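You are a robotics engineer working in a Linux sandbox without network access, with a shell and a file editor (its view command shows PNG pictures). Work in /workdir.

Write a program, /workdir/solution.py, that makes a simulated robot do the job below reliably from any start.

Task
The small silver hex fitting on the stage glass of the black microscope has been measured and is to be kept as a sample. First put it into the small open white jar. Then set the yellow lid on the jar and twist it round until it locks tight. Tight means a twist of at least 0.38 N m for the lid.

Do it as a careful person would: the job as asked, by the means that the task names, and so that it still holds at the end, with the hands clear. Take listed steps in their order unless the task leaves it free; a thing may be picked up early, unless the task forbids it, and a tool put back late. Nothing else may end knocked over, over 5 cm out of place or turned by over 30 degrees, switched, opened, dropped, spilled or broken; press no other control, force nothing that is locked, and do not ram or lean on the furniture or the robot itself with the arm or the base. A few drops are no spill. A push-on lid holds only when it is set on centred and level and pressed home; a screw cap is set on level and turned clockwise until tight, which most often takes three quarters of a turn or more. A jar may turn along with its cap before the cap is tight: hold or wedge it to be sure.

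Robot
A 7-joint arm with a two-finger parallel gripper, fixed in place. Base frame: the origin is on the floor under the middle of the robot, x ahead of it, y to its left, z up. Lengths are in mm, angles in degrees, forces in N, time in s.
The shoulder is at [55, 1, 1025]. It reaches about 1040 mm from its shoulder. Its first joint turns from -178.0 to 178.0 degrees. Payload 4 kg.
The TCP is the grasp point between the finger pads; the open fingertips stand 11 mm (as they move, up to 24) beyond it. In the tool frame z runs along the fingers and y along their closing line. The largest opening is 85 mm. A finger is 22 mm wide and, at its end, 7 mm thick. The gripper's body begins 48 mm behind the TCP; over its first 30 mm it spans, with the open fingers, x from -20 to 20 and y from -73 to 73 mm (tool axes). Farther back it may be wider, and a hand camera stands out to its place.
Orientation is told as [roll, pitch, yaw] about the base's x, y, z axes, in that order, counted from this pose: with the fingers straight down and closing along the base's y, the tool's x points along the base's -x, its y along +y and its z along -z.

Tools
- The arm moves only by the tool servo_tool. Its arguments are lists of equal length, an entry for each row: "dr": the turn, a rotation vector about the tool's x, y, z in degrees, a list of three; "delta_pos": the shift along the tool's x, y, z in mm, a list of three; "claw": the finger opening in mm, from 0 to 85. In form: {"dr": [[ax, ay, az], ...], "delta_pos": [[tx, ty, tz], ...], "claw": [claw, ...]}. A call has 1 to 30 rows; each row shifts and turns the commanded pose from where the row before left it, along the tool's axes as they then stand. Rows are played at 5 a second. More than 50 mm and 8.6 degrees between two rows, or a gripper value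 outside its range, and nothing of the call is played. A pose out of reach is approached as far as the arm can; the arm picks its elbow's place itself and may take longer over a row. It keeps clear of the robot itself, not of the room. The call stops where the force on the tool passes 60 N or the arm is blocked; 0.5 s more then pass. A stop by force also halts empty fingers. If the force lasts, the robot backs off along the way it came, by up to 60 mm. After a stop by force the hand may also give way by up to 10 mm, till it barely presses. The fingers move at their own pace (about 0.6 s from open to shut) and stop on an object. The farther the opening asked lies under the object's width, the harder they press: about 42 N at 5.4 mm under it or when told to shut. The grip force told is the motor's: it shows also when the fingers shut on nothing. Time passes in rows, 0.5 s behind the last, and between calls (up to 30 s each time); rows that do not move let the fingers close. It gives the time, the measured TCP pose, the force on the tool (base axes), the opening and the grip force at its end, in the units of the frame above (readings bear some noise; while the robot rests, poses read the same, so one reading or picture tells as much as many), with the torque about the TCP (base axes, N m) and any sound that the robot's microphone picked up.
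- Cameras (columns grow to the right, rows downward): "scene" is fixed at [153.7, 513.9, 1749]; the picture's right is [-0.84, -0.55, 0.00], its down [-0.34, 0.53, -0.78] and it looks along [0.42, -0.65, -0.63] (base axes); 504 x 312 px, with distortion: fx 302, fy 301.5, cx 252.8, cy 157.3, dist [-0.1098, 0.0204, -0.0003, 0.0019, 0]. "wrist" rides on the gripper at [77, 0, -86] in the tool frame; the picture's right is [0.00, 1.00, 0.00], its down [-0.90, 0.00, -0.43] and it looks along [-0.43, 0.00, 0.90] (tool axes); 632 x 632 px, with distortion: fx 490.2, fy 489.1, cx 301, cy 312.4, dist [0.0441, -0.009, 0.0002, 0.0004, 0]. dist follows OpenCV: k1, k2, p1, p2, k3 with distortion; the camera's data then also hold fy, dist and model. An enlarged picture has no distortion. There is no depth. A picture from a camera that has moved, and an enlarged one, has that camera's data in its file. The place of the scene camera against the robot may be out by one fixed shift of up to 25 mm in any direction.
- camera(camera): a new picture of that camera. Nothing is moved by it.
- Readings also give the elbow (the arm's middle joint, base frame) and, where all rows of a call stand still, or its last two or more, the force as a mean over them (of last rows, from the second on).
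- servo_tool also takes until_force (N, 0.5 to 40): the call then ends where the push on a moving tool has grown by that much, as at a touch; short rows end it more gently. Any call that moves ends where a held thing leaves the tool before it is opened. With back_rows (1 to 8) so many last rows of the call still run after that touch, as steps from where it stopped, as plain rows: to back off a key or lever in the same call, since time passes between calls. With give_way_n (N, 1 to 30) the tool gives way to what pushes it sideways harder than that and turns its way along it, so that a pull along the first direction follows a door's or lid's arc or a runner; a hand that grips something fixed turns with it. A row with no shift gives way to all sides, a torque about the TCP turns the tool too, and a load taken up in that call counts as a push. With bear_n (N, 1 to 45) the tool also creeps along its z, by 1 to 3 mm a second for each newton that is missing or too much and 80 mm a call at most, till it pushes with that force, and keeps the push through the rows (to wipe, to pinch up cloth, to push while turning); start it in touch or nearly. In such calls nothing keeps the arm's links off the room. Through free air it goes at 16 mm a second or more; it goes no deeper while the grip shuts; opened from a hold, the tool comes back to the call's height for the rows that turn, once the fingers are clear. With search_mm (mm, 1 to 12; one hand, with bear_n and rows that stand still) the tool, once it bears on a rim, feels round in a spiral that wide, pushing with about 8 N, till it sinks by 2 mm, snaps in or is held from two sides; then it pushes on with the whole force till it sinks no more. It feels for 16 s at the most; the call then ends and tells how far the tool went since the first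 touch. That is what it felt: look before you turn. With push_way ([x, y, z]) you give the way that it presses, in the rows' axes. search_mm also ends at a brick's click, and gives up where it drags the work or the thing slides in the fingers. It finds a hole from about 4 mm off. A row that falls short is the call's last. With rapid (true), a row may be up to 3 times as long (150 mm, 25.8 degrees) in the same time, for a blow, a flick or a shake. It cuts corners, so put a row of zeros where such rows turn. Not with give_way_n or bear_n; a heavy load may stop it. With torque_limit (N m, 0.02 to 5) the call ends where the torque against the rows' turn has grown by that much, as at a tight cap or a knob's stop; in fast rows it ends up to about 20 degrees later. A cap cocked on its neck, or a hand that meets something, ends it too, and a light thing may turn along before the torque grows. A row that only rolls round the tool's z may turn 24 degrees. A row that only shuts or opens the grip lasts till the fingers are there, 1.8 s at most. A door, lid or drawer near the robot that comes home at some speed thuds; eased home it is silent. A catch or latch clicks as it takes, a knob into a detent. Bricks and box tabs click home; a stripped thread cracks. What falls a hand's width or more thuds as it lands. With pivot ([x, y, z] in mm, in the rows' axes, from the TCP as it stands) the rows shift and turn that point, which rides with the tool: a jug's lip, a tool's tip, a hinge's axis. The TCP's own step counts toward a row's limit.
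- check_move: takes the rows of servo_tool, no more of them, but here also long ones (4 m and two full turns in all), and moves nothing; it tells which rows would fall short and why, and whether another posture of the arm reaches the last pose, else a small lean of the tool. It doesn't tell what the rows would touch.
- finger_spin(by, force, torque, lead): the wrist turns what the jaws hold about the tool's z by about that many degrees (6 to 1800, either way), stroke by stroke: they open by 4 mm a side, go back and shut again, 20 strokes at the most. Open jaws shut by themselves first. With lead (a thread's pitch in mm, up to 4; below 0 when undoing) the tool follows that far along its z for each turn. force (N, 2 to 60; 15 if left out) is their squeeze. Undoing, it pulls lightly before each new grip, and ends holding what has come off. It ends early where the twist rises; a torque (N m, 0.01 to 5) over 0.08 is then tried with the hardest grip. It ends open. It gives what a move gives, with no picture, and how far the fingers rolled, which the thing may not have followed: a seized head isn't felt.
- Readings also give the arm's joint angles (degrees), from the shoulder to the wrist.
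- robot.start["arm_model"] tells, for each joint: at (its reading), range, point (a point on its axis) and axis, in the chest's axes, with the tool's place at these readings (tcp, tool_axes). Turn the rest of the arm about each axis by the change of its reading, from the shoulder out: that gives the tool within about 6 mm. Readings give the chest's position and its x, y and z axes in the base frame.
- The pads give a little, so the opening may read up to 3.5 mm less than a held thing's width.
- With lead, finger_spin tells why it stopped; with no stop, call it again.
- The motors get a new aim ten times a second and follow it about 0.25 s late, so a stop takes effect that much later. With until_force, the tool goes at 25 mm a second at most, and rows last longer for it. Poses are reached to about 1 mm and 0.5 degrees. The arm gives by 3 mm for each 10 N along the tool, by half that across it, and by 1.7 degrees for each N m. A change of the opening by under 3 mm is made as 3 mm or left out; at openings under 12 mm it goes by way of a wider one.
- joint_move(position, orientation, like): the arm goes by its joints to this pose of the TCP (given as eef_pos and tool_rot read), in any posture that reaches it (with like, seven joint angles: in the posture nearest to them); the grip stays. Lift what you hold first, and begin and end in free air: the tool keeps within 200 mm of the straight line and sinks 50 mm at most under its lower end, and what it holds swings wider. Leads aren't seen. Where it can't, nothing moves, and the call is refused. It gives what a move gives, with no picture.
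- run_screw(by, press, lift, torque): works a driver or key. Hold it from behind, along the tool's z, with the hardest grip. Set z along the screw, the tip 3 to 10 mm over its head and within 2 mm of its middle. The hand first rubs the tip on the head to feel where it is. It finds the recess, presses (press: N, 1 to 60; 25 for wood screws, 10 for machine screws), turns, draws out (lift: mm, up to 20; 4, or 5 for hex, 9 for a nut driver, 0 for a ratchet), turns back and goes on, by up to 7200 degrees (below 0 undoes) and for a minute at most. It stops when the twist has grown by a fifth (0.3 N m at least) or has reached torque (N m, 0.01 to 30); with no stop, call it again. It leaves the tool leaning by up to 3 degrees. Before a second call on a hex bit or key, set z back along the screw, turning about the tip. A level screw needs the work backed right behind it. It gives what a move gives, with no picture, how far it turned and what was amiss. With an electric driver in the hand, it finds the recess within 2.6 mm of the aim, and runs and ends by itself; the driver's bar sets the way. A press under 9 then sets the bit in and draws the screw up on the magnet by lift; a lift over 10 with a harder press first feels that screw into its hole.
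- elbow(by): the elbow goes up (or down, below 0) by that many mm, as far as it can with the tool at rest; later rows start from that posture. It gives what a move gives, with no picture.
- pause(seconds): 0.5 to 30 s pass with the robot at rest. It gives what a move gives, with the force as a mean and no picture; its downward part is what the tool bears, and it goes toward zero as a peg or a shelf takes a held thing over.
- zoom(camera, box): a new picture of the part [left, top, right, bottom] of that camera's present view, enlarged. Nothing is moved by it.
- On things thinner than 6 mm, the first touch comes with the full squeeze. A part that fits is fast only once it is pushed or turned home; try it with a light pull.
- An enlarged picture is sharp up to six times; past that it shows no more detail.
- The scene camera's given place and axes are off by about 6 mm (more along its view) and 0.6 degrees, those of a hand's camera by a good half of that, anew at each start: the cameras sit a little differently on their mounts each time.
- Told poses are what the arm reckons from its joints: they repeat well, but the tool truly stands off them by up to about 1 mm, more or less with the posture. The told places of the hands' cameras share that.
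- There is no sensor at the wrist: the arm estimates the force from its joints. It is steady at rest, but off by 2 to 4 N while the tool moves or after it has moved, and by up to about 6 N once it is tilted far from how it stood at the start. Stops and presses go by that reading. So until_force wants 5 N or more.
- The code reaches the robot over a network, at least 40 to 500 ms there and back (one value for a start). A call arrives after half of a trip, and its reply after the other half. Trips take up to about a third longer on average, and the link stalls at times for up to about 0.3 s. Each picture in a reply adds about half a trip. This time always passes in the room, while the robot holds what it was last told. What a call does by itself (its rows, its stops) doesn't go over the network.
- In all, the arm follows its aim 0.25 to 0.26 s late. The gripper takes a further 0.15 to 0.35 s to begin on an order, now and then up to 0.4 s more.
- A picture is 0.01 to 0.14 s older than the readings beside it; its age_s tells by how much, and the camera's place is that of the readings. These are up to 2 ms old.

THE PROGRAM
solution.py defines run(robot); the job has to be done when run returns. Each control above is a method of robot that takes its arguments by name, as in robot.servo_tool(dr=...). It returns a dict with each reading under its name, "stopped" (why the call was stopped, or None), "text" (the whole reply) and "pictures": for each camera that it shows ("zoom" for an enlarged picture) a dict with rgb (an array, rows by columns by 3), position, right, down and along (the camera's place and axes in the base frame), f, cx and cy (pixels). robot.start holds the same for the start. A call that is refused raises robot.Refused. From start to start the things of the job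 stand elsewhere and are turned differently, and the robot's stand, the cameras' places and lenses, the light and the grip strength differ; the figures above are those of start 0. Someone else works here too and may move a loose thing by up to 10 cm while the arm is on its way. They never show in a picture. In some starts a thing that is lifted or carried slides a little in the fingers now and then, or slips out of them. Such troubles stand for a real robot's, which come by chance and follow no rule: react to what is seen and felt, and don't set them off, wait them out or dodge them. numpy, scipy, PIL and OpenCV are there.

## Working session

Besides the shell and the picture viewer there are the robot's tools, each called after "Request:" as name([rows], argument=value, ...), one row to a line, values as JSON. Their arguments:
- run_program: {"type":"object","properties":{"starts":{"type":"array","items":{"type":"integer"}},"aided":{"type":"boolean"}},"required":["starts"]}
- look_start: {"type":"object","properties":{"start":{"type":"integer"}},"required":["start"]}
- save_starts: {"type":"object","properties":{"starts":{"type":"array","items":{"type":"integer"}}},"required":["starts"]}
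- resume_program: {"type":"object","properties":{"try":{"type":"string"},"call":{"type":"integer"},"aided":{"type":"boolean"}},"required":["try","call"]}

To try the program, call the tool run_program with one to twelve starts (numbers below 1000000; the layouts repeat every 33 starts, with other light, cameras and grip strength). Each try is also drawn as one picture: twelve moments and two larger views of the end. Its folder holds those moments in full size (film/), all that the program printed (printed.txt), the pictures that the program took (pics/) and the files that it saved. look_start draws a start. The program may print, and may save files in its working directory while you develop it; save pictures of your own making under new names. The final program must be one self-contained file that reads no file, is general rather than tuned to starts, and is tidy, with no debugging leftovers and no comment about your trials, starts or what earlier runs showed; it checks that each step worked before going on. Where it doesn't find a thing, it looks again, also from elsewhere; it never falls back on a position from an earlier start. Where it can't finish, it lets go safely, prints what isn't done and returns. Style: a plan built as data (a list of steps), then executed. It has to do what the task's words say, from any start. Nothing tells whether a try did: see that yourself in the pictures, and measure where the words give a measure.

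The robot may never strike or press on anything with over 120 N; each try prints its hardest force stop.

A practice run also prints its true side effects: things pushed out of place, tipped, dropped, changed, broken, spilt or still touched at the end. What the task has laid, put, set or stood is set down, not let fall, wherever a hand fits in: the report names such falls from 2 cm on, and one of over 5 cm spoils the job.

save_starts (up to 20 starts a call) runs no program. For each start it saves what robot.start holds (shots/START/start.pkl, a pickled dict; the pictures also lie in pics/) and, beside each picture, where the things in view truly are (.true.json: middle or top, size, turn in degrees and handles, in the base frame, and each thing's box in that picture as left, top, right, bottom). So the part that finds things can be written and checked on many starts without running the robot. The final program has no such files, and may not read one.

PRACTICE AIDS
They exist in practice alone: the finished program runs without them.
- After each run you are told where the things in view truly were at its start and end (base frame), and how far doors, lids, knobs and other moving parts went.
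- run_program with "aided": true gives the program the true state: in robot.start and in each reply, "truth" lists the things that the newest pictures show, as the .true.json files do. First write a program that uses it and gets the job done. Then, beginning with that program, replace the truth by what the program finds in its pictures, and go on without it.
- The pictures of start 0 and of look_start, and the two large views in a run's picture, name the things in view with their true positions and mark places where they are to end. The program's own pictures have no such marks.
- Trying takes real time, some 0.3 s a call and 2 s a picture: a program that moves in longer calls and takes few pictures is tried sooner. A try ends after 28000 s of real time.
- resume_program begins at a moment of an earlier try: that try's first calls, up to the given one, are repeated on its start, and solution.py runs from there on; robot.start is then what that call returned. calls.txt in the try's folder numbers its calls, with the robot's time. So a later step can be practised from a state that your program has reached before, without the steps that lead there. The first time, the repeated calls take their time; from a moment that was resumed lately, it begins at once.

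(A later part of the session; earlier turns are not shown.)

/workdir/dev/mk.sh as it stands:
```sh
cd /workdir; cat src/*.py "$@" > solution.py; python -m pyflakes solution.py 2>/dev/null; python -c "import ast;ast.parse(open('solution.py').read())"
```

```bash
cd /workdir && sed -n 381,730p src/d_job.py; cat dev/harness.py; cat dev/sum.py
```

```text
            x, y, _ = self.site.local(self.jar)
            self.home = self.site.point(max(x, COUNTER_EDGE + 42), max(y, BESIDE_BASE), RIM_Z)
        self.arm.settle(shifted(grasp, self.jar - planned), until_force=10)
        self.take("jar", Pose(at(self.jar, JAR_GRIP_Z), np.eye(3)), 38, 50)
        self.arm.move(shifted(self.arm.pose, UP * LIFT))
        self.arm.move(*(hold[-1] for hold in way[1:]))

    def lower_jar(self):
        touched = self.arm.feel(-UP * (LIFT + 10))
        self.check_hold()
        if not touched:
            raise Setback("the jar did not come to stand")

    def set_jar_down(self):
        self.lower_jar()
        self.jar = at(self.thing.p, RIM_Z)
        self.release()
        self.arm.move(withdrawn(self.arm.pose, 60))
        self.spot_jar(self.look())
        self.arm.move(shifted(self.arm.pose, UP * 50))

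    def move_jar(self, places):
        self.carry_jar(places, JAR_TILTS)
        self.set_jar_down()

    def has_room(self):
        if self.threaded:
            return self.tight or self.site.local(self.jar)[1] < BEFORE_BASE or self.room_to_hold(self.jar) > 0.2
        back_from_edge = self.filled or self.site.local(self.jar)[0] > COUNTER_EDGE + 55
        return self.holds("jar") or back_from_edge and self.room_to_turn(self.jar) > 0.2

    def make_room(self):
        """Stand the jar where the hand can turn above it, well back from the counter's edge."""
        if self.held:
            self.put_aside()
            return
        places = [self.site.point(x, y, RIM_Z) for x in range(-190, -60, 25) for y in range(260, 420, 25)]
        others = [other for other in self.others("jar") if other[2] < CLUTTER_Z]

        def worth(place):
            free = min([200] + [apart(point, other) for point in np.linspace(self.jar, place, 12) for other in others])
            return min(self.room_to_turn(place), (free - 55) / 60) - 0.001 * apart(place, self.jar)

        self.move_jar(sorted(places, key=worth, reverse=True)[:12:3])

    def mouth_plans(self, back, up):
        """Plans to bring what the hand holds to the jar's mouth, having seen that from so far behind and above."""
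        for turn in range(-180, 180, 10):
            mouth = spun(standing(self.arm.pose, self.thing, self.jar), self.jar, turn)
            sight = drawn_back(mouth, back, up)
            overhang = max(0, COUNTER_EDGE + 70 - self.site.local(sight.p)[0])
            yield 0.003 * abs(turn) + 0.01 * overhang, [sight, shifted(mouth, UP * 30), mouth]

    def look_down_on_jar(self):
        """A picture of the jar from right above."""
        plans = []
        for turn in range(-150, 151, 15):
            pose = Pose(at(self.jar, CAP_GRIP_Z), tool(self.azimuth(self.jar) + turn))
            plans.append((0.002 * abs(turn), [drawn_back(pose, 45, 47), shifted(pose, UP * 27), pose]))
        self.arm.grip(62)
        self.go(self.best(plans, 62)[0])
        view = self.look()
        self.spot_jar(view)
        return view

    # The fitting

    def fitting_in(self, view, near, reach):
        """The fitting's pose in a view of the stage or the counter, or None."""
        if near[2] >= GLASS_Z:
            site = find_glass(view, self.kinematics.shoulder)
            if site and apart(site.origin, self.site.origin) < 30 and abs(wrap(site.yaw - self.site.yaw)) < 10:
                self.site = site
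        places = self.site.open_places(near, reach, view.position)
        for other in self.others("fitting"):
            places = places[np.linalg.norm(places + UP * 40 - other, axis=1) > 42]
        return pick_out_fitting(view, places)

    def locate_fitting(self):
        places = self.places_to_look("fitting", LANDING_SPOTS)
        gone = "fitting" in self.last_seen
        self.filled = gone and jar_is_filled(self.look_down_on_jar(), self.jar)
        if not self.filled:
            places.insert(int(gone), at(self.site.origin, GLASS_Z))
            self.fitting = self.seek("fitting", self.fitting_in, places)

    def fitting_plans(self, fitting):
        """Plans to take the fitting by one end, so that the other can be lowered into the jar."""
        if is_lying(fitting):
            axis = fitting.R[:, 2]
            for tilt in (-30, -35, -25, -40, -45):
                yield 0.01 * abs(tilt + 30), self.grasp_plan(fitting.p + axis * FITTING_GRIP, bearing(axis), tilt)
            return
        for aside, tilt in itertools.product(range(-130, 91, 10), range(45, 76, 5)):
            cost = 0.002 * abs(aside + 50) + 0.2 * (aside > 0) + 0.01 * abs(tilt - 62)
            yield cost, self.grasp_plan(fitting.p + UP * FITTING_GRIP, self.azimuth(fitting.p) + aside, tilt)

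    def shifting_plans(self, fitting):
        """Plans to take the fitting anyhow by its middle."""
        for turn, tilt, beyond in itertools.product(range(0, 360, 15), range(0, 76, 15), (14, 21)):
            cost = 0.01 * abs(wrap(turn, 90)) + 0.003 * abs(tilt - 30) + 0.02 * beyond
            yield cost, self.grasp_plan(fitting.p, bearing(fitting.R[:, 2] + fitting.R[:, 0] / 99) + turn, tilt, beyond)

    def grasp_fitting(self, plans, opening):
        behind, _, grasp = self.best(plans(self.fitting), opening, things=self.others("fitting"))
        self.arm.grip(opening)
        self.go(behind)
        seen = find_fitting(self.look(), self.site.below(self.fitting.p), 10)
        if seen is None or seen.R[:, 2] @ self.fitting.R[:, 2] < 0.9:
            self.lose("fitting", self.fitting.p)
            self.fitting = seen
            raise Setback("the fitting is not as it was")
        grasp = min((poses[-1] for _, poses in plans(seen)),
                    key=lambda pose: np.linalg.norm(pose.p - grasp.p) + np.linalg.norm(turn_between(pose.R, grasp.R)))
        self.arm.move(withdrawn(grasp, 30), until_force=8)
        self.arm.settle(grasp, until_force=8)
        self.take("fitting", seen, 17, 36)
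        self.arm.move(shifted(self.arm.pose, UP * 5))
        self.arm.move(withdrawn(self.arm.pose, 50))

    def can_take_fitting(self):
        return any(self.merit(poses, 38, things=self.others("fitting")) > 0.05
                   for _, poses in self.fitting_plans(self.fitting))

    def shift_fitting(self):
        self.grasp_fitting(self.shifting_plans, 50)
        self.put_aside()

    def take_fitting(self):
        self.grasp_fitting(self.fitting_plans, 38)

    def bottle_fitting(self):
        """Lower the fitting into the mouth as far as the fingers can follow, and let it go."""
        arm = self.arm
        self.go(self.best(self.mouth_plans(90, 40), 22)[0])
        self.spot_jar(self.look())
        for beyond in (1, 4, -2):
            aim = self.jar + toward(heading_of(arm.pose.R)) * beyond + UP * (FITTING_H / 2 + 16)
            arm.settle(standing(arm.pose, self.thing, aim))
            if not jar_shows(self.look(), self.jar):
                raise Setback("the jar is not under the fitting")
            met_rim = arm.feel(UP * (RIM_Z + 2 - lowest(arm.pose, 20)))
            self.check_hold()
            if not met_rim:
                break
        else:
            arm.move(shifted(arm.pose, UP * 30))
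            self.put_aside()
            raise Setback("the fitting does not go through the jar's mouth")
        self.lose("fitting", self.thing.p)
        arm.grip(self.held.gap + 12)
        self.held = None
        arm.move(shifted(arm.pose, UP * 70), step=10)
        self.filled = jar_is_filled(self.look_down_on_jar(), self.jar)

    # The lid

    def locate_lid(self):
        self.lid = self.seek("lid", find_loose_lid, self.places_to_look("lid", COUNTER_SPOTS))

    def lid_plans(self):
        """Plans to take the lid: with the fingers straight down, or else leaning."""
        for turn, tilt in itertools.product(range(-180, 180, 15), (0, 20, 40)):
            cost = 0.002 * abs(turn) + 0.02 * tilt
            _, lift, grasp = self.grasp_plan(self.lid, self.azimuth(self.lid) + turn, tilt, width=47)
            yield cost, [drawn_back(withdrawn(grasp, 75), 25), withdrawn(grasp, 35), lift, grasp]

    def take_lid(self):
        sight, behind, _, grasp = self.best(self.lid_plans(), 62, things=self.others("lid"))
        self.arm.grip(62)
        self.go(sight)
        seen = find_loose_lid(self.look(), self.lid, 20)
        if seen is None or apart(seen, self.lid) > 15:
            self.lose("lid", self.lid)
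            raise Setback("the lid is not where it was")
        self.arm.move(shifted(behind, seen - self.lid))
        self.arm.settle(shifted(grasp, seen - self.lid), until_force=8)
        self.take("lid", Pose(seen, np.eye(3)), 43, 50)
        self.arm.move(withdrawn(self.arm.pose, 60, 5))

    def see_lid(self, view):
        self.check_hold()
        self.hold(find_held_lid(view, self.thing) or self.thing)

    def set_lid_on(self):
        arm = self.arm
        self.go(self.best(self.mouth_plans(45, 43), 48)[0])
        view = self.look()
        self.see_lid(view)
        self.spot_jar(view)
        arm.move(standing(arm.pose, self.thing, self.jar + UP * (LID_H / 2 + 12)))
        self.see_lid(self.look())
        arm.settle(standing(arm.pose, self.thing, self.jar + UP * (LID_H / 2 + 3)))
        touched = arm.feel(-UP * 20)
        if touched and self.thing.p[2] > RIM_Z + 2:
            arm.play([arm.pose] * 3, bear_n=10, search_mm=3)
        self.check_hold()
        if not touched or self.thing.p[2] > RIM_Z + 2:
            raise Setback("the lid does not go over the jar's neck")
        self.capped, self.held = True, self.held._replace(name="jar")
        if tilt_of(arm.pose.R) > 5:
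            self.release()
            arm.move(withdrawn(arm.pose, 60))

    def roll(self, degrees, **options):
        """Turn the tool clockwise about its own axis."""
        start, rows = self.arm.pose, int(abs(degrees) / 15) + 1
        return self.arm.play([Pose(start.p, start.R @ turned(UP * degrees * k / rows)) for k in range(1, rows + 1)],
                             **options)

    def run_lid_down(self):
        """Turn the lid, stroke by stroke, until the jar turns along with it."""
        arm, total = self.arm, 0
        if not self.held:
            self.look_down_on_jar()
            if not self.capped:
                raise Setback("the lid is not on the jar")
            arm.move(Pose(at(self.jar, 1005), arm.pose.R))
        while total < THREAD:
            if not self.held:
                self.roll(-np.clip(THREAD - total - 150 - arm.joints[6], 0, 160 - arm.joints[6]))
                arm.settle(Pose(at(self.jar, CAP_GRIP_Z), tool(heading_of(arm.pose.R))), until_force=8)
                self.take("jar", Pose(self.jar, np.eye(3)), 43, 50)
            stroke = min(arm.joints[6] + 160, THREAD - total)
            self.roll(stroke, bear_n=THREAD_PUSH)
            total += stroke
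            self.jar = at(arm.pose.p, RIM_Z)
            self.release()
        self.threaded, self.firm_twists = True, 0
        arm.move(shifted(arm.pose, UP * 70))

    def is_wedged(self):
        x, y, _ = self.site.local(self.jar)
        return abs(x - (BASE_FRONT - JAR_R)) < 7 and -20 < y - WEDGE_Y < 12

    def wedge_jar(self):
        """Stand the jar against the front of the microscope's base."""
        self.carry_jar([self.site.point(BASE_FRONT - JAR_R - 12, WEDGE_Y, RIM_Z)], JAR_TILTS)
        self.lower_jar()
        self.arm.move(shifted(self.arm.pose, UP * 4))
        if not self.arm.feel(self.site.axes[:, 0] * 24):
            raise Setback("the jar does not meet the base")
        self.set_jar_down()

    def edge_plans(self):
        """Plans to set the tips of the shut fingers on the lid's edge, where a push toward the base turns it."""
        heading = self.site.yaw - EDGE_SIDE
        edge = at(self.jar, CAPPED_Z) - toward(heading) * LID_R
        for roll in range(0, 61, 10):
            R = tool(heading, EDGE_SLOPE) @ turned(UP * roll)
            middle = Pose(edge - R[:, 2] * FINGERTIP, R)
            first, last = (shifted(middle, toward(heading + 90) * way) for way in (-5, EDGE_STROKE - 5))
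            yield 0.01 * abs(roll - 40), [withdrawn(first, 60), last, first]

    def twist(self, tare):
        """Press the jar by its lid's edge into the corner between the counter and the base, ever harder and off
        centre, so that the lid turns; tells the twist that it bore."""
        arm, start, twists = self.arm, self.arm.pose.p, []
        goal, ahead = self.site.axes @ unit(EDGE_FORCE), toward(self.site.yaw + 90 - EDGE_SIDE)
        full = np.linalg.norm(EDGE_FORCE) - max(0, tare @ goal)
        for _ in range(16):
            force = arm.force - tare
            twists.append(-force @ ahead * LID_R / 1000)
            self.probe(*(force @ self.site.axes), np.linalg.norm(arm.force), 100 * twists[-1], (arm.pose.p - start) @ ahead)
            step = GIVE * (force - goal * min(full, np.linalg.norm(force) * 0.7 + 22))
            if (arm.pose.p - start) @ ahead > EDGE_STROKE:
                break
            if arm.play(between(arm.pose, shifted(arm.pose, step), 4, 7)):
                break
        return np.median(sorted(twists)[-3:])

    def probe(self, *values):
        pass

    def tighten_lid(self):
        arm = self.arm
        arm.grip(60)
        self.go(self.best(self.edge_plans(), 0)[0])
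        self.spot_jar(self.look())
        if not self.is_wedged():
            raise Setback("the jar no longer stands against the base")
        touch = self.best(self.edge_plans(), 0)[-1]
        arm.grip(0)
        arm.settle(shifted(touch, UP * 7), until_force=8)
        arm.rest()
        tare = arm.force
        if not arm.feel(-UP * 19):
            raise Setback("the fingers did not meet the lid's edge")
        twist = self.twist(tare)
        print(f"The lid bore a twist of {twist:.2f} N m.")
        self.threaded = twist > TIGHT / 2
        self.firm_twists += twist > TIGHT * 1.1
        arm.unload()
        arm.move(withdrawn(arm.pose, 60))
        arm.grip(60)
        self.spot_jar(self.look())

    def is_home(self):
        return apart(self.jar, self.home) < 25

    def put_jar_back(self):
        """Stand the jar where it stood, by two holds if that is under the stage."""
        if self.site.local(self.jar)[1] < BEFORE_BASE:
            steps = [self.home + self.site.axes[:, 1] * out for out in range(0, 101, 10)]
            self.move_jar([place for place in steps if self.room_to_hold(place) > 0.4] or steps[-1:])
        if not self.is_home():
            self.move_jar([self.home])


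Step = namedtuple("Step", "name action done")

PLAN = [
    Step("find the microscope", Job.find_microscope, lambda job: job.site is not None),
    Step("survey the counter", Job.survey_counter, lambda job: job.calibrated),
    Step("find the jar", Job.locate_jar, lambda job: job.jar is not None),
    Step("find the lid", Job.locate_lid, lambda job: job.capped or job.lid is not None),
    Step("make room round the jar", Job.make_room, Job.has_room),
    Step("find the fitting", Job.locate_fitting, lambda job: job.filled or job.fitting is not None),
    Step("shift the fitting to where it can be taken", Job.shift_fitting,
         lambda job: job.filled or job.holds("fitting") or job.can_take_fitting()),
    Step("take the fitting", Job.take_fitting, lambda job: job.filled or job.holds("fitting")),
    Step("put the fitting into the jar", Job.bottle_fitting, lambda job: job.filled),
    Step("take the lid", Job.take_lid, lambda job: job.capped or job.holds("lid")),
    Step("set the lid on the jar", Job.set_lid_on, lambda job: job.capped),
    Step("run the lid down its thread", Job.run_lid_down, lambda job: job.threaded),
    Step("wedge the jar", Job.wedge_jar, lambda job: job.tight or job.is_wedged()),
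    Step("twist the lid tight", Job.tighten_lid, lambda job: job.tight),
    Step("put the jar back", Job.put_jar_back, Job.is_home),
]


def run(robot):
    """Always take the first step whose result does not hold, so that what comes undone is done again."""
    job, attempts = Job(robot), Counter()
    while step := next((step for step in PLAN if not step.done(job)), None):
        attempts[step] += 1
        if attempts[step] > ATTEMPTS:
            job.give_up()
            print("Not done: " + "; ".join(left.name for left in PLAN[PLAN.index(step):]) + ".")
            return
        try:
            step.action(job)
        except (Setback, robot.Refused) as setback:
            print(f"{step.name}: {setback}")
            job.recover()
    print("The fitting is in the jar and the lid is tight.")


import pickle, sys, time, traceback
_run = run
ATTEMPTS = 5
def run(robot):
    sys.stdout = open('log.txt', 'w', buffering=1)
    np.set_printoptions(precision=1, suppress=True, linewidth=220)
    pics, T, G = [], {}, globals()
    short = {'hex fitting': 'fit', 'yellow-lidded specimen jar': 'jar', 'lid': 'lid'}
    def who(n=3):
        return '<'.join(f.name for f in traceback.extract_stack()[::-1] if f.name not in ('who', 'call', 'look', 'play', '<genexpr>', 'wrapped', 'run', '<module>', '_run_code', '_run_module_as_main'))[:70]
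    def note(r):
        for t in r.get('truth') or []: T[t['name']] = t
    def truth(r):
        out = []
        d = {short[t['name']]: t for t in r.get('truth') or [] if t['name'] in short}
        for n, t in d.items(): out.append(f"{n}{[int(v) for v in t['centre']]}y{t.get('yaw'):.0f}t{t.get('tilt')}")
        if 'jar' in d and 'lid' in d and d['lid']['centre'][2] > 950: out.append(f"REL {wrap(d['lid']['yaw'] - d['jar']['yaw']):.0f}")
        return ' '.join(out)
    note(robot.start); print('start', truth(robot.start))
    class Spy:
        start, Refused, n = robot.start, robot.Refused, 0
        def __getattr__(s, name):
            def call(**kw):
                Spy.n += 1
                try: r = getattr(robot, name)(**kw)
                except robot.Refused as e:
                    print(Spy.n, name, 'REFUSED', str(e)[:150], who()); raise
                if name == 'check_move':
                    if 'would fall short' in r: print(Spy.n, 'check_move SHORT', r['text'][:200].replace('\n', ' '), who())
                elif name == 'zoom': pass
                elif name == 'camera':
                    note(r); print(Spy.n, f'PIC {len(pics)}', who(), '|', truth(r))
                    pics.append(dict(tag=who(), pic=r['pictures'][kw['camera']], pose=tuple(job[0].arm.pose), truth=r.get('truth'), gap=job[0].arm.gap, mount=job[0].mount if job else None, finds=[], site=(job[0].site.origin, job[0].site.yaw) if job[0].site else None))
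                else:
                    R = Rotation.from_euler('xyz', r['tool_rot'], degrees=True).as_matrix() @ TOOL_AT_ZERO
                    extra = [l for l in r['text'].split('\n') if l.split(':')[0] not in ('t', 'eef_pos', 'tool_rot', 'wrist_force', 'mean force', 'ft_torque', 'finger_gap', 'finger_force', 'joint angles', 'elbow', 'chest position', 'chest axes', "joints allow a turn about the tool's z of")]
                    print(Spy.n, f"t{r['t']:.0f}", name[:5], '<'.join(who().split('<')[:3]), np.array(r['eef_pos']), f"h{heading_of(R):.1f} t{np.degrees(np.arccos(np.clip(-R[2,2],-1,1))):.1f} r{np.degrees(R[2,1]):.1f}", 'F', np.array(r['wrist_force']), 'Tz', r['ft_torque'][2], 'g', r['finger_gap'], r['finger_force'], 'q', np.round(r['joint angles']).astype(int), ' '.join(extra)[:130])
                return r
            return call
    def spy(name):
        f = G[name]
        def wrapped(view, *a):
            t = time.process_time(); r = f(view, *a); v = view[0] if isinstance(view, list) else view
            s = r if not isinstance(r, (Pose, Site)) else (r.origin, round(r.yaw, 1)) if isinstance(r, Site) else (r.p, 'axis', np.degrees(r.R[:2, 2]))
            print('   ', name, s, [round(float(x), 2) for x in getattr(v, 'debug', ())], f'{time.process_time() - t:.1f}s')
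            if pics: pics[-1]['finds'].append((name, tuple(r) if isinstance(r, Pose) else (r.origin, r.yaw) if isinstance(r, Site) else r, [tuple(x) if isinstance(x, Pose) else x for x in a if not isinstance(x, Site)]))
            return r
        G[name] = wrapped
    for name in [n for n in G if n.startswith('find_') and n not in ('find_loose_lid', 'find_capped_jar')] + ['pick_out_fitting', 'mount_error', 'jar_shows', 'jar_is_filled']: spy(name)
    job = []; init = Job.__init__
    def keep(self, r): init(self, r); job.append(self)
    Job.__init__ = keep
    def probe(self, *v):
        if 'truth' in robot.start and 'PROBES' in G:
            Spy.n += 1; print('# probe', np.array(v), truth(robot.camera(camera='wrist')))
        else: print('# probe', np.array(v))
    Job.probe = probe
    def plain(v):
        if isinstance(v, Pose): return ('Pose', v.p, v.R)
        if isinstance(v, Hold): return ('Hold',) + tuple(map(plain, v))
        if isinstance(v, Site): return ('Site', v.origin, v.yaw)
        if isinstance(v, dict): return v.copy()
        if isinstance(v, tuple): return ('tuple',) + tuple(map(plain, v))
        return v
    def fancy(v):
        if isinstance(v, tuple): return Pose(*v[1:]) if v[0] == 'Pose' else Site(*v[1:]) if v[0] == 'Site' else Hold(*map(fancy, v[1:])) if v[0] == 'Hold' else tuple(map(fancy, v[1:]))
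        return v
    states = {}
    def marked(step):
        def action(j):
            print('STEP', step.name, 'call', Spy.n)
            states[Spy.n] = dict(step=step.name, job={k: plain(v) for k, v in j.__dict__.items() if k not in ('robot', 'arm', 'kinematics')}, claw=j.arm.claw,
                start={**{k: Spy.start[k] for k in ('arm_model', 'chest position')}, **{k: v for k, v in j.arm.reading.items() if k not in ('pictures', 'truth')}})
            pickle.dump(states, open('states.pkl', 'wb'))
            step.action(j)
        return step._replace(action=action)
    PLAN[:] = map(marked, PLAN)
    if 'STATE' in G:
        import base64
        st = pickle.loads(base64.b64decode(STATE)); Spy.start = st['start']; Spy.n = st['n']
        def keep(self, r):
            init(self, r); job.append(self); self.arm.claw = st['claw']
            for k, v in st['job'].items(): setattr(self, k, fancy(v))
        Job.__init__ = keep
    try: _run(Spy())
    except Exception: traceback.print_exc(file=sys.stdout)
    finally: pickle.dump((pics, T), open('pics.pkl', 'wb'))
# sum.py NNN : one block per try of that run number
import sys,glob,re
for d in sorted(glob.glob(f'/workdir/runs/{sys.argv[1]}_start*'),key=lambda d:int(d.split('start')[1])):
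    L=open(d+'/log.txt').read().split('\n'); step=None; rel={}
    out=[]
    for l in L:
        if l.startswith('STEP'): step=l[5:].split(' call')[0]
        m=re.search(r'REL (-?\d+)',l)
        if m: rel.setdefault(step,[]).append(int(m[1]))
        if re.match(r'^[a-z][a-z ]*: |Not done|Traceback|\w*Error|The lid bore',l): out.append(l.replace('the arm did not get there','').replace('; the commanded pose is now the measured one','').replace('The lid bore a twist of','T')[:130])
    a=rel.get('wedge the jar',[None])[-1]; b=(rel.get('put the jar back') or rel.get('twist the lid tight') or [None])[-1]
    fill=[re.search(r'(True|False) \[([\d.]+)',l).group(2) for l in L if 'jar_is_filled' in l and '[' in l]
    grip=max([float(m[1]) for l in L for m in [re.search(r' g 4\d\.\d (\d+\.\d)',l)] if m] or [0])
    steps=''.join(l.split()[1][0] if 'back' not in l else 'B' for l in L if l.startswith('STEP'))
    print(d.split('/')[-1],steps,f'grip {grip:.0f} fill',','.join(fill),'REL',a,b,'+%d'%((a-b+180)%360-180) if None not in (a,b) else '', 'DONE' if 'lid is tight' in L[-2] else 'FAIL','|',' | '.join(out))
```

```bash
cd /workdir && sh dev/mk.sh dev/harness.py && mkdir -p dev/src_v6 && cp src/*.py dev/src_v6/ && ls runs | tail -3
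```

```text
070_start2
070_start8
070_start9
```

Request:
run_program(starts=[2,6,7,8,9,10,11,12], aided=true)

```text
start 2: the program ran to its end; ended at 442 s after 237 calls; force stops 0; side effects: none; picture: runs/071_start2/film.png
truly, at the start (base frame, mm): hex fitting middle [328.0, -718.0, 1155.0], turned -107.0 degrees; yellow-lidded specimen jar middle [424.0, -482.0, 943.0], turned 18.0 degrees
truly, at the end (base frame, mm): yellow-lidded specimen jar middle [438.0, -469.0, 943.0], turned -127.0 degrees; lid middle [438.0, -469.0, 968.0], turned -90.0 degrees; measuring microscope lamp dial middle [354.0, -552.0, 978.0], turned to 180.0 degrees (shut 0.0, open 180.0); measuring microscope front feed screw middle [220.0, -662.0, 1062.0], turned to 0.0 degrees (shut -3600.0, open 3600.0); measuring microscope cross slide middle [381.0, -735.0, 1062.0], slid to 0.0 (shut -20.0, open 20.0); measuring microscope stage middle [381.0, -736.0, 1114.0], slid to 0.0 (shut -20.0, open 20.0); instrument case middle [759.0, -632.0, 944.0], turned -135.0 degrees
truly, parts that move: measuring microscope lamp dial turns from 0 (shut) to 180 (open) degrees: 180 at the start, 180 to 180 on the way, 180 at the end; third counter unit shallow drawer slides from 0 (shut) to 394 (open) mm: 0 at the start, 0 to 0 on the way, 0 at the end; measuring microscope cross slide slides from -20 (shut) to 20 (open) mm: 0 at the start, 0 to 0 on the way, 0 at the end; measuring microscope stage slides from -20 (shut) to 20 (open) mm: 0 at the start, 0 to 0 on the way, 0 at the end; measuring microscope front feed screw turns from -3600 (shut) to 3600 (open) degrees: 0 at the start, 0 to 0 on the way, 0 at the end; measuring microscope head slides from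 0 (shut) to 40 (open) mm: 10 at the start, 10 to 10 on the way, 10 at the end; measuring microscope side feed screw turns from -3600 (shut) to 3600 (open) degrees: 0 at the start, 0 to 0 on the way, 0 at the end; fourth counter unit shallow drawer slides from 0 (shut) to 394 (open) mm: 0 at the start, 0 to 0 on the way, 0 at the end

start 6: the program ran to its end; ended at 322 s after 197 calls; force stops 0; side effects: none; picture: runs/071_start6/film.png
truly, at the start (base frame, mm): hex fitting middle [681.0, -208.0, 1155.0], turned 79.0 degrees; yellow-lidded specimen jar middle [635.0, 289.0, 943.0], turned 84.0 degrees; measuring microscope lamp dial middle [541.0, -90.0, 978.0], turned to 180.0 degrees (shut 0.0, open 180.0); measuring microscope front feed screw middle [524.0, -263.0, 1062.0], turned to 0.0 degrees (shut -3600.0, open 3600.0); measuring microscope stage middle [690.0, -201.0, 1114.0], slid to 0.0 (shut -20.0, open 20.0); measuring microscope cross slide middle [689.0, -200.0, 1062.0], slid to 0.0 (shut -20.0, open 20.0); measuring microscope head middle [735.0, -200.0, 1423.0], slid to 10.0 (shut 0.0, open 40.0); fourth counter unit shallow drawer middle [630.0, -310.0, 765.0], slid to 0.0 (shut 0.0, open 394.0)
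truly, at the end (base frame, mm): yellow-lidded specimen jar middle [636.0, 290.0, 943.0], turned -99.0 degrees; lid middle [636.0, 290.0, 968.0], turned -174.0 degrees; instrument case middle [850.0, 242.0, 944.0], turned -90.0 degrees; instrument case middle [799.0, 442.0, 927.0], turned -92.0 degrees; micrometer case middle [600.0, 522.0, 926.0], turned -90.0 degrees; outside micrometer middle [600.0, 517.0, 935.0], turned -90.0 degrees
truly, parts that move: measuring microscope lamp dial turns from 0 (shut) to 180 (open) degrees: 180 at the start, 180 to 180 on the way, 180 at the end; measuring microscope front feed screw turns from -3600 (shut) to 3600 (open) degrees: 0 at the start, 0 to 0 on the way, 0 at the end; measuring microscope stage slides from -20 (shut) to 20 (open) mm: 0 at the start, 0 to 0 on the way, 0 at the end; measuring microscope cross slide slides from -20 (shut) to 20 (open) mm: 0 at the start, 0 to 0 on the way, 0 at the end; measuring microscope head slides from 0 (shut) to 40 (open) mm: 10 at the start, 10 to 10 on the way, 10 at the end; fourth counter unit shallow drawer slides from 0 (shut) to 394 (open) mm: 0 at the start, 0 to 0 on the way, 0 at the end; third counter unit shallow drawer slides from 0 (shut) to 394 (open) mm: 0 at the start, 0 to 0 on the way, 0 at the end; measuring microscope side feed screw turns from -3600 (shut) to 3600 (open) degrees: 0 at the start, 0 to 0 on the way, 0 at the end

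start 7: the program ran to its end; ended at 382 s after 227 calls; force stops 0; side effects: none; picture: runs/071_start7/film.png
truly, at the start (base frame, mm): hex fitting middle [639.0, 37.0, 1155.0], turned -128.0 degrees; yellow-lidded specimen jar middle [409.0, 467.0, 943.0], turned 63.0 degrees; measuring microscope lamp dial middle [441.0, 160.0, 978.0], turned to 180.0 degrees (shut 0.0, open 180.0); measuring microscope stage middle [590.0, 49.0, 1114.0], slid to 0.0 (shut -20.0, open 20.0); measuring microscope front feed screw middle [424.0, -13.0, 1062.0], turned to 0.0 degrees (shut -3600.0, open 3600.0); measuring microscope cross slide middle [589.0, 50.0, 1062.0], slid to 0.0 (shut -20.0, open 20.0); lid middle [495.0, 470.0, 921.0], turned -90.0 degrees; third counter unit shallow drawer middle [530.0, 405.0, 766.0], slid to 0.0 (shut 0.0, open 394.0); measuring microscope head middle [635.0, 50.0, 1423.0], slid to 10.0 (shut 0.0, open 40.0)
truly, at the end (base frame, mm): yellow-lidded specimen jar middle [425.0, 487.0, 943.0], turned -170.0 degrees; lid middle [425.0, 487.0, 968.0], turned 172.0 degrees; outside micrometer middle [595.0, 665.0, 935.0], turned -90.0 degrees; micrometer case middle [595.0, 670.0, 926.0], turned -90.0 degrees
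truly, parts that move: measuring microscope lamp dial turns from 0 (shut) to 180 (open) degrees: 180 at the start, 180 to 180 on the way, 180 at the end; measuring microscope stage slides from -20 (shut) to 20 (open) mm: 0 at the start, 0 to 0 on the way, 0 at the end; measuring microscope front feed screw turns from -3600 (shut) to 3600 (open) degrees: 0 at the start, 0 to 0 on the way, 0 at the end; measuring microscope cross slide slides from -20 (shut) to 20 (open) mm: 0 at the start, 0 to 0 on the way, 0 at the end; third counter unit shallow drawer slides from 0 (shut) to 394 (open) mm: 0 at the start, 0 to 0 on the way, 0 at the end; measuring microscope head slides from 0 (shut) to 40 (open) mm: 10 at the start, 10 to 10 on the way, 10 at the end; measuring microscope side feed screw turns from -3600 (shut) to 3600 (open) degrees: 0 at the start, 0 to 0 on the way, 0 at the end; measuring microscope focus screw turns from 0 (shut) to 1440 (open) degrees: 360 at the start, 360 to 360 on the way, 360 at the end

start 8: the program ran to its end; ended at 635 s after 236 calls; force stops 0; side effects: none; picture: runs/071_start8/film.png
truly, at the start (base frame, mm): hex fitting middle [710.0, -298.0, 1155.0], turned 161.0 degrees; yellow-lidded specimen jar middle [691.0, 162.0, 943.0], turned 26.0 degrees; lid middle [500.0, 163.0, 921.0], turned -90.0 degrees; measuring microscope lamp dial middle [541.0, -190.0, 978.0], turned to 180.0 degrees (shut 0.0, open 180.0); measuring microscope front feed screw middle [524.0, -363.0, 1062.0], turned to 0.0 degrees (shut -3600.0, open 3600.0); third counter unit shallow drawer middle [630.0, 55.0, 766.0], slid to 0.0 (shut 0.0, open 394.0)
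truly, at the end (base frame, mm): hex fitting middle [675.0, -51.0, 926.0], turned 106.0 degrees; yellow-lidded specimen jar middle [608.0, 100.0, 943.0], turned 29.0 degrees; lid middle [500.0, 163.0, 921.0], turned -90.0 degrees; instrument case middle [850.0, 83.0, 944.0], turned -90.0 degrees; micrometer case middle [600.0, 363.0, 926.0], turned -90.0 degrees; instrument case middle [800.0, 283.0, 927.0], turned -93.0 degrees; outside micrometer middle [600.0, 358.0, 935.0], turned -90.0 degrees; measuring microscope cross slide middle [689.0, -300.0, 1062.0], slid to 0.0 (shut -20.0, open 20.0); measuring microscope stage middle [690.0, -301.0, 1114.0], slid to 0.0 (shut -20.0, open 20.0)
truly, parts that move: measuring microscope lamp dial turns from 0 (shut) to 180 (open) degrees: 180 at the start, 180 to 180 on the way, 180 at the end; measuring microscope front feed screw turns from -3600 (shut) to 3600 (open) degrees: 0 at the start, 0 to 0 on the way, 0 at the end; third counter unit shallow drawer slides from 0 (shut) to 394 (open) mm: 0 at the start, 0 to 0 on the way, 0 at the end; measuring microscope head slides from 0 (shut) to 40 (open) mm: 10 at the start, 10 to 10 on the way, 10 at the end; measuring microscope stage slides from -20 (shut) to 20 (open) mm: 0 at the start, 0 to 0 on the way, 0 at the end; measuring microscope cross slide slides from -20 (shut) to 20 (open) mm: 0 at the start, 0 to 0 on the way, 0 at the end; measuring microscope side feed screw turns from -3600 (shut) to 3600 (open) degrees: 0 at the start, 0 to 0 on the way, 0 at the end; measuring microscope power button slides from 0 (shut) to 3 (open) mm: -0 at the start, -0 to -0 on the way, -0 at the end

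start 9: the program ran to its end; ended at 429 s after 218 calls; force stops 1, the hardest at 60 N; side effects: none; picture: runs/071_start9/film.png
truly, at the start (base frame, mm): hex fitting middle [633.0, -252.0, 1155.0], turned -97.0 degrees; yellow-lidded specimen jar middle [521.0, 139.0, 943.0], turned -55.0 degrees; measuring microscope lamp dial middle [541.0, -90.0, 978.0], turned to 180.0 degrees (shut 0.0, open 180.0); lid middle [500.0, 322.0, 921.0], turned -90.0 degrees; measuring microscope stage middle [690.0, -201.0, 1114.0], slid to 0.0 (shut -20.0, open 20.0); measuring microscope cross slide middle [689.0, -200.0, 1062.0], slid to 0.0 (shut -20.0, open 20.0); third counter unit shallow drawer middle [630.0, 155.0, 766.0], slid to 0.0 (shut 0.0, open 394.0); instrument case middle [850.0, 242.0, 944.0], turned -90.0 degrees
truly, at the end (base frame, mm): yellow-lidded specimen jar middle [519.0, 146.0, 943.0], turned 150.0 degrees; lid middle [519.0, 146.0, 968.0], turned -112.0 degrees; measuring microscope lamp dial middle [541.0, -90.0, 978.0], turned to 180.0 degrees (shut 0.0, open 180.0); measuring microscope cross slide middle [689.0, -200.0, 1062.0], slid to 0.0 (shut -20.0, open 20.0); measuring microscope stage middle [690.0, -201.0, 1114.0], slid to 0.0 (shut -20.0, open 20.0); measuring microscope front feed screw middle [524.0, -263.0, 1062.0], turned to 0.0 degrees (shut -3600.0, open 3600.0); instrument case middle [850.0, 242.0, 944.0], turned -90.0 degrees; micrometer case middle [600.0, 522.0, 926.0], turned -90.0 degrees
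truly, parts that move: measuring microscope lamp dial turns from 0 (shut) to 180 (open) degrees: 180 at the start, 180 to 180 on the way, 180 at the end; measuring microscope stage slides from -20 (shut) to 20 (open) mm: 0 at the start, 0 to 0 on the way, 0 at the end; measuring microscope cross slide slides from -20 (shut) to 20 (open) mm: 0 at the start, 0 to 0 on the way, 0 at the end; third counter unit shallow drawer slides from 0 (shut) to 394 (open) mm: 0 at the start, 0 to 0 on the way, 0 at the end; measuring microscope head slides from 0 (shut) to 40 (open) mm: 10 at the start, 10 to 10 on the way, 10 at the end; measuring microscope front feed screw turns from -3600 (shut) to 3600 (open) degrees: 0 at the start, 0 to 0 on the way, 0 at the end; measuring microscope side feed screw turns from -3600 (shut) to 3600 (open) degrees: 0 at the start, 0 to 0 on the way, 0 at the end; fourth counter unit shallow drawer slides from 0 (shut) to 394 (open) mm: 0 at the start, 0 to 0 on the way, 0 at the end

start 10: the program ran to its end; ended at 316 s after 176 calls; force stops 0; side effects: none; picture: runs/071_start10/film.png
truly, at the start (base frame, mm): hex fitting middle [686.0, -268.0, 1155.0], turned 59.0 degrees; yellow-lidded specimen jar middle [660.0, 69.0, 943.0], turned 118.0 degrees; lid middle [566.0, 170.0, 921.0], turned -90.0 degrees; measuring microscope front feed screw middle [524.0, -313.0, 1062.0], turned to 0.0 degrees (shut -3600.0, open 3600.0); measuring microscope stage middle [690.0, -251.0, 1114.0], slid to 0.0 (shut -20.0, open 20.0); measuring microscope cross slide middle [689.0, -250.0, 1062.0], slid to 0.0 (shut -20.0, open 20.0)
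truly, at the end (base frame, mm): yellow-lidded specimen jar middle [661.0, 78.0, 943.0], turned -82.0 degrees; lid middle [661.0, 78.0, 968.0], turned 168.0 degrees; measuring microscope lamp dial middle [541.0, -140.0, 978.0], turned to 180.0 degrees (shut 0.0, open 180.0); measuring microscope cross slide middle [689.0, -250.0, 1062.0], slid to 0.0 (shut -20.0, open 20.0); measuring microscope stage middle [690.0, -251.0, 1114.0], slid to 0.0 (shut -20.0, open 20.0); third counter unit shallow drawer middle [630.0, 105.0, 766.0], slid to 0.0 (shut 0.0, open 394.0); instrument case middle [916.0, 90.0, 944.0], turned -90.0 degrees; micrometer case middle [666.0, 370.0, 926.0], turned -90.0 degrees; outside micrometer middle [666.0, 365.0, 935.0], turned -90.0 degrees; instrument case middle [866.0, 290.0, 927.0], turned -93.0 degrees
truly, parts that move: measuring microscope front feed screw turns from -3600 (shut) to 3600 (open) degrees: 0 at the start, 0 to 0 on the way, 0 at the end; measuring microscope stage slides from -20 (shut) to 20 (open) mm: 0 at the start, 0 to 0 on the way, 0 at the end; measuring microscope cross slide slides from -20 (shut) to 20 (open) mm: 0 at the start, 0 to 0 on the way, 0 at the end; measuring microscope head slides from 0 (shut) to 40 (open) mm: 10 at the start, 10 to 10 on the way, 10 at the end; measuring microscope lamp dial turns from 0 (shut) to 180 (open) degrees: 180 at the start, 180 to 180 on the way, 180 at the end; third counter unit shallow drawer slides from 0 (shut) to 394 (open) mm: 0 at the start, 0 to 0 on the way, 0 at the end; measuring microscope side feed screw turns from -3600 (shut) to 3600 (open) degrees: 0 at the start, 0 to 0 on the way, 0 at the end; fourth counter unit shallow drawer slides from 0 (shut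) to 394 (open) mm: 0 at the start, 0 to 0 on the way, 0 at the end

start 11: the program ran to its end; ended at 401 s after 186 calls; force stops 0; side effects: none; picture: runs/071_start11/film.png
truly, at the start (base frame, mm): hex fitting middle [595.0, -196.0, 1155.0], turned -46.0 degrees; yellow-lidded specimen jar middle [631.0, 239.0, 943.0], turned 155.0 degrees; measuring microscope lamp dial middle [491.0, -140.0, 978.0], turned to 180.0 degrees (shut 0.0, open 180.0); measuring microscope stage middle [640.0, -251.0, 1114.0], slid to 0.0 (shut -20.0, open 20.0); measuring microscope front feed screw middle [474.0, -313.0, 1062.0], turned to 0.0 degrees (shut -3600.0, open 3600.0); measuring microscope cross slide middle [639.0, -250.0, 1062.0], slid to 0.0 (shut -20.0, open 20.0); measuring microscope head middle [685.0, -250.0, 1423.0], slid to 10.0 (shut 0.0, open 40.0); lid middle [450.0, 268.0, 921.0], turned -90.0 degrees
truly, at the end (base frame, mm): yellow-lidded specimen jar middle [635.0, 242.0, 943.0], turned -19.0 degrees; lid middle [635.0, 242.0, 968.0], turned -162.0 degrees; instrument case middle [800.0, 188.0, 944.0], turned -90.0 degrees; instrument case middle [750.0, 387.0, 927.0], turned -93.0 degrees; micrometer case middle [550.0, 468.0, 926.0], turned -90.0 degrees; outside micrometer middle [550.0, 463.0, 935.0], turned -90.0 degrees
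truly, parts that move: measuring microscope lamp dial turns from 0 (shut) to 180 (open) degrees: 180 at the start, 180 to 180 on the way, 180 at the end; measuring microscope stage slides from -20 (shut) to 20 (open) mm: 0 at the start, 0 to 0 on the way, 0 at the end; measuring microscope front feed screw turns from -3600 (shut) to 3600 (open) degrees: 0 at the start, 0 to 0 on the way, 0 at the end; measuring microscope cross slide slides from -20 (shut) to 20 (open) mm: 0 at the start, 0 to 0 on the way, 0 at the end; measuring microscope head slides from 0 (shut) to 40 (open) mm: 10 at the start, 10 to 10 on the way, 10 at the end; third counter unit shallow drawer slides from 0 (shut) to 394 (open) mm: 0 at the start, 0 to 0 on the way, 0 at the end; measuring microscope side feed screw turns from -3600 (shut) to 3600 (open) degrees: 0 at the start, 0 to 0 on the way, 0 at the end; fourth counter unit shallow drawer slides from 0 (shut) to 394 (open) mm: 0 at the start, 0 to 0 on the way, 0 at the end

start 12: the program ran to its end; ended at 411 s after 239 calls; force stops 0; side effects: specimen jar yellow tipped; specimen jar yellow was pushed out of place; specimen jar yellow/cap is still touched; picture: runs/071_start12/film.png
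truly, at the start (base frame, mm): hex fitting middle [705.0, 17.0, 1155.0], turned 160.0 degrees; yellow-lidded specimen jar middle [504.0, 276.0, 943.0], turned -21.0 degrees; measuring microscope front feed screw middle [524.0, -13.0, 1062.0], turned to 0.0 degrees (shut -3600.0, open 3600.0); measuring microscope stage middle [690.0, 49.0, 1114.0], slid to 0.0 (shut -20.0, open 20.0); measuring microscope cross slide middle [689.0, 50.0, 1062.0], slid to 0.0 (shut -20.0, open 20.0); measuring microscope lamp dial middle [541.0, 160.0, 978.0], turned to 180.0 degrees (shut 0.0, open 180.0); measuring microscope head middle [735.0, 50.0, 1423.0], slid to 10.0 (shut 0.0, open 40.0); fourth counter unit shallow drawer middle [630.0, -60.0, 765.0], slid to 0.0 (shut 0.0, open 394.0); measuring microscope focus screw middle [902.0, -25.0, 1274.0], turned to 360.0 degrees (shut 0.0, open 1440.0)
truly, at the end (base frame, mm): yellow-lidded specimen jar middle [532.0, 786.0, 996.0], turned -33.0 degrees; lid middle [529.0, 769.0, 1017.0], turned -51.0 degrees; outside micrometer middle [600.0, 710.0, 935.0], turned -90.0 degrees; micrometer case middle [600.0, 715.0, 926.0], turned -90.0 degrees; digital indicator head middle [797.0, 889.0, 1079.0], slid to 60.0 (shut 0.0, open 60.0); instrument case middle [800.0, 635.0, 927.0], turned -93.0 degrees
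truly, parts that move: measuring microscope front feed screw turns from -3600 (shut) to 3600 (open) degrees: 0 at the start, 0 to 0 on the way, 0 at the end; measuring microscope stage slides from -20 (shut) to 20 (open) mm: 0 at the start, 0 to 0 on the way, 0 at the end; measuring microscope cross slide slides from -20 (shut) to 20 (open) mm: 0 at the start, 0 to 0 on the way, 0 at the end; measuring microscope lamp dial turns from 0 (shut) to 180 (open) degrees: 180 at the start, 180 to 180 on the way, 180 at the end; measuring microscope head slides from 0 (shut) to 40 (open) mm: 10 at the start, 10 to 10 on the way, 10 at the end; fourth counter unit shallow drawer slides from 0 (shut) to 394 (open) mm: 0 at the start, 0 to 0 on the way, 0 at the end; measuring microscope focus screw turns from 0 (shut) to 1440 (open) degrees: 360 at the start, 360 to 360 on the way, 360 at the end; measuring microscope side feed screw turns from -3600 (shut) to 3600 (open) degrees: 0 at the start, 0 to 0 on the way, 0 at the end
```

```bash
cd /workdir && python dev/sum.py 071; cat dev/l.sh
```

```text
071_start2 fsmftpfmftsrwtftB grip 41 fill 0.22 REL 42 37 +5 DONE | put the fitting into the jar: the jar is not where it was | T 0.58 N m. | twist the lid tight: the jar is not where it was | T 0.58 N m.
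071_start6 fsmftptsrwttB grip 27 fill 0.13 REL -59 -75 +16 DONE | T 0.53 N m. | T 0.58 N m.
071_start7 fsftpfftsrwttttB grip 25 fill 0.12 REL -1 -18 +17 DONE | put the fitting into the jar: the jar is not where it was | T 0.38 N m. | T 0.45 N m. | T 0.39 N m. | T 0.48 N m.
071_start8 fsmftpffsfftpfftfsf grip 24 fill 0.01,0.02,0.02,0.02 REL None None  FAIL | put the fitting into the jar:  (stopped in row 15: the held thing left the tool) | shift the fitting to where it can be taken:  (stopped in row 7: the held thing left the tool) | put the fitting into the jar:  (stopped in row 12: the held thing left the tool) | take the fitting: the fitting is not as it was | shift the fitting to where it can be taken:  (stopped in row 3: the held thing left the tool) | Not done: find the fitting; shift the fitting to where it can be taken; take the fitting; put the fitting into the jar; take the l
071_start9 fsftptsrwttfwtB grip 42 fill 0.16 REL 98 98 +0 DONE | T 0.28 N m. | T 0.56 N m. | twist the lid tight: the jar is not where it was | T 0.50 N m.
071_start10 fsftptsrwttB grip 39 fill 0.17 REL -94 -110 +16 DONE | T 0.50 N m. | T 0.53 N m.
071_start11 fsftptsrwtttB grip 42 fill 0.14 REL -128 -143 +15 DONE | T 0.31 N m. | T 0.52 N m. | T 0.45 N m.
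071_start12 fsfmfftpfftssff grip 35 fill 0.15 REL None None  FAIL | make room round the jar: the fingers did not shut on the jar | put the fitting into the jar: the jar is not where it was | set the lid on the jar: the lid does not go over the jar's neck | set the lid on the jar: the jar is not where it was | find the jar: the jar is not to be seen | find the jar: the jar is not to be seen | Traceback (most recent call last): | TypeError: 'int' object is not iterable
# l.sh run [pattern]: compact log
f=$(ls -d /workdir/runs/*$1 | tail -1)/log.txt
grep -v " rest<" $f | sed -E 's/ q \[[^]]*\]//; s/stops so far: [0-9]+, the hardest at [0-9]+ N//; s/stopped in row [0-9]+: the force on the tool changed.*/TOUCH/; s/array//g; s/np.float64//; s/ +/ /g; s/\[ /[/g; s/(servo|joint) //; s/ \| / /' | grep -E "${2:-.}" | cut -c1-${3:-175}
```

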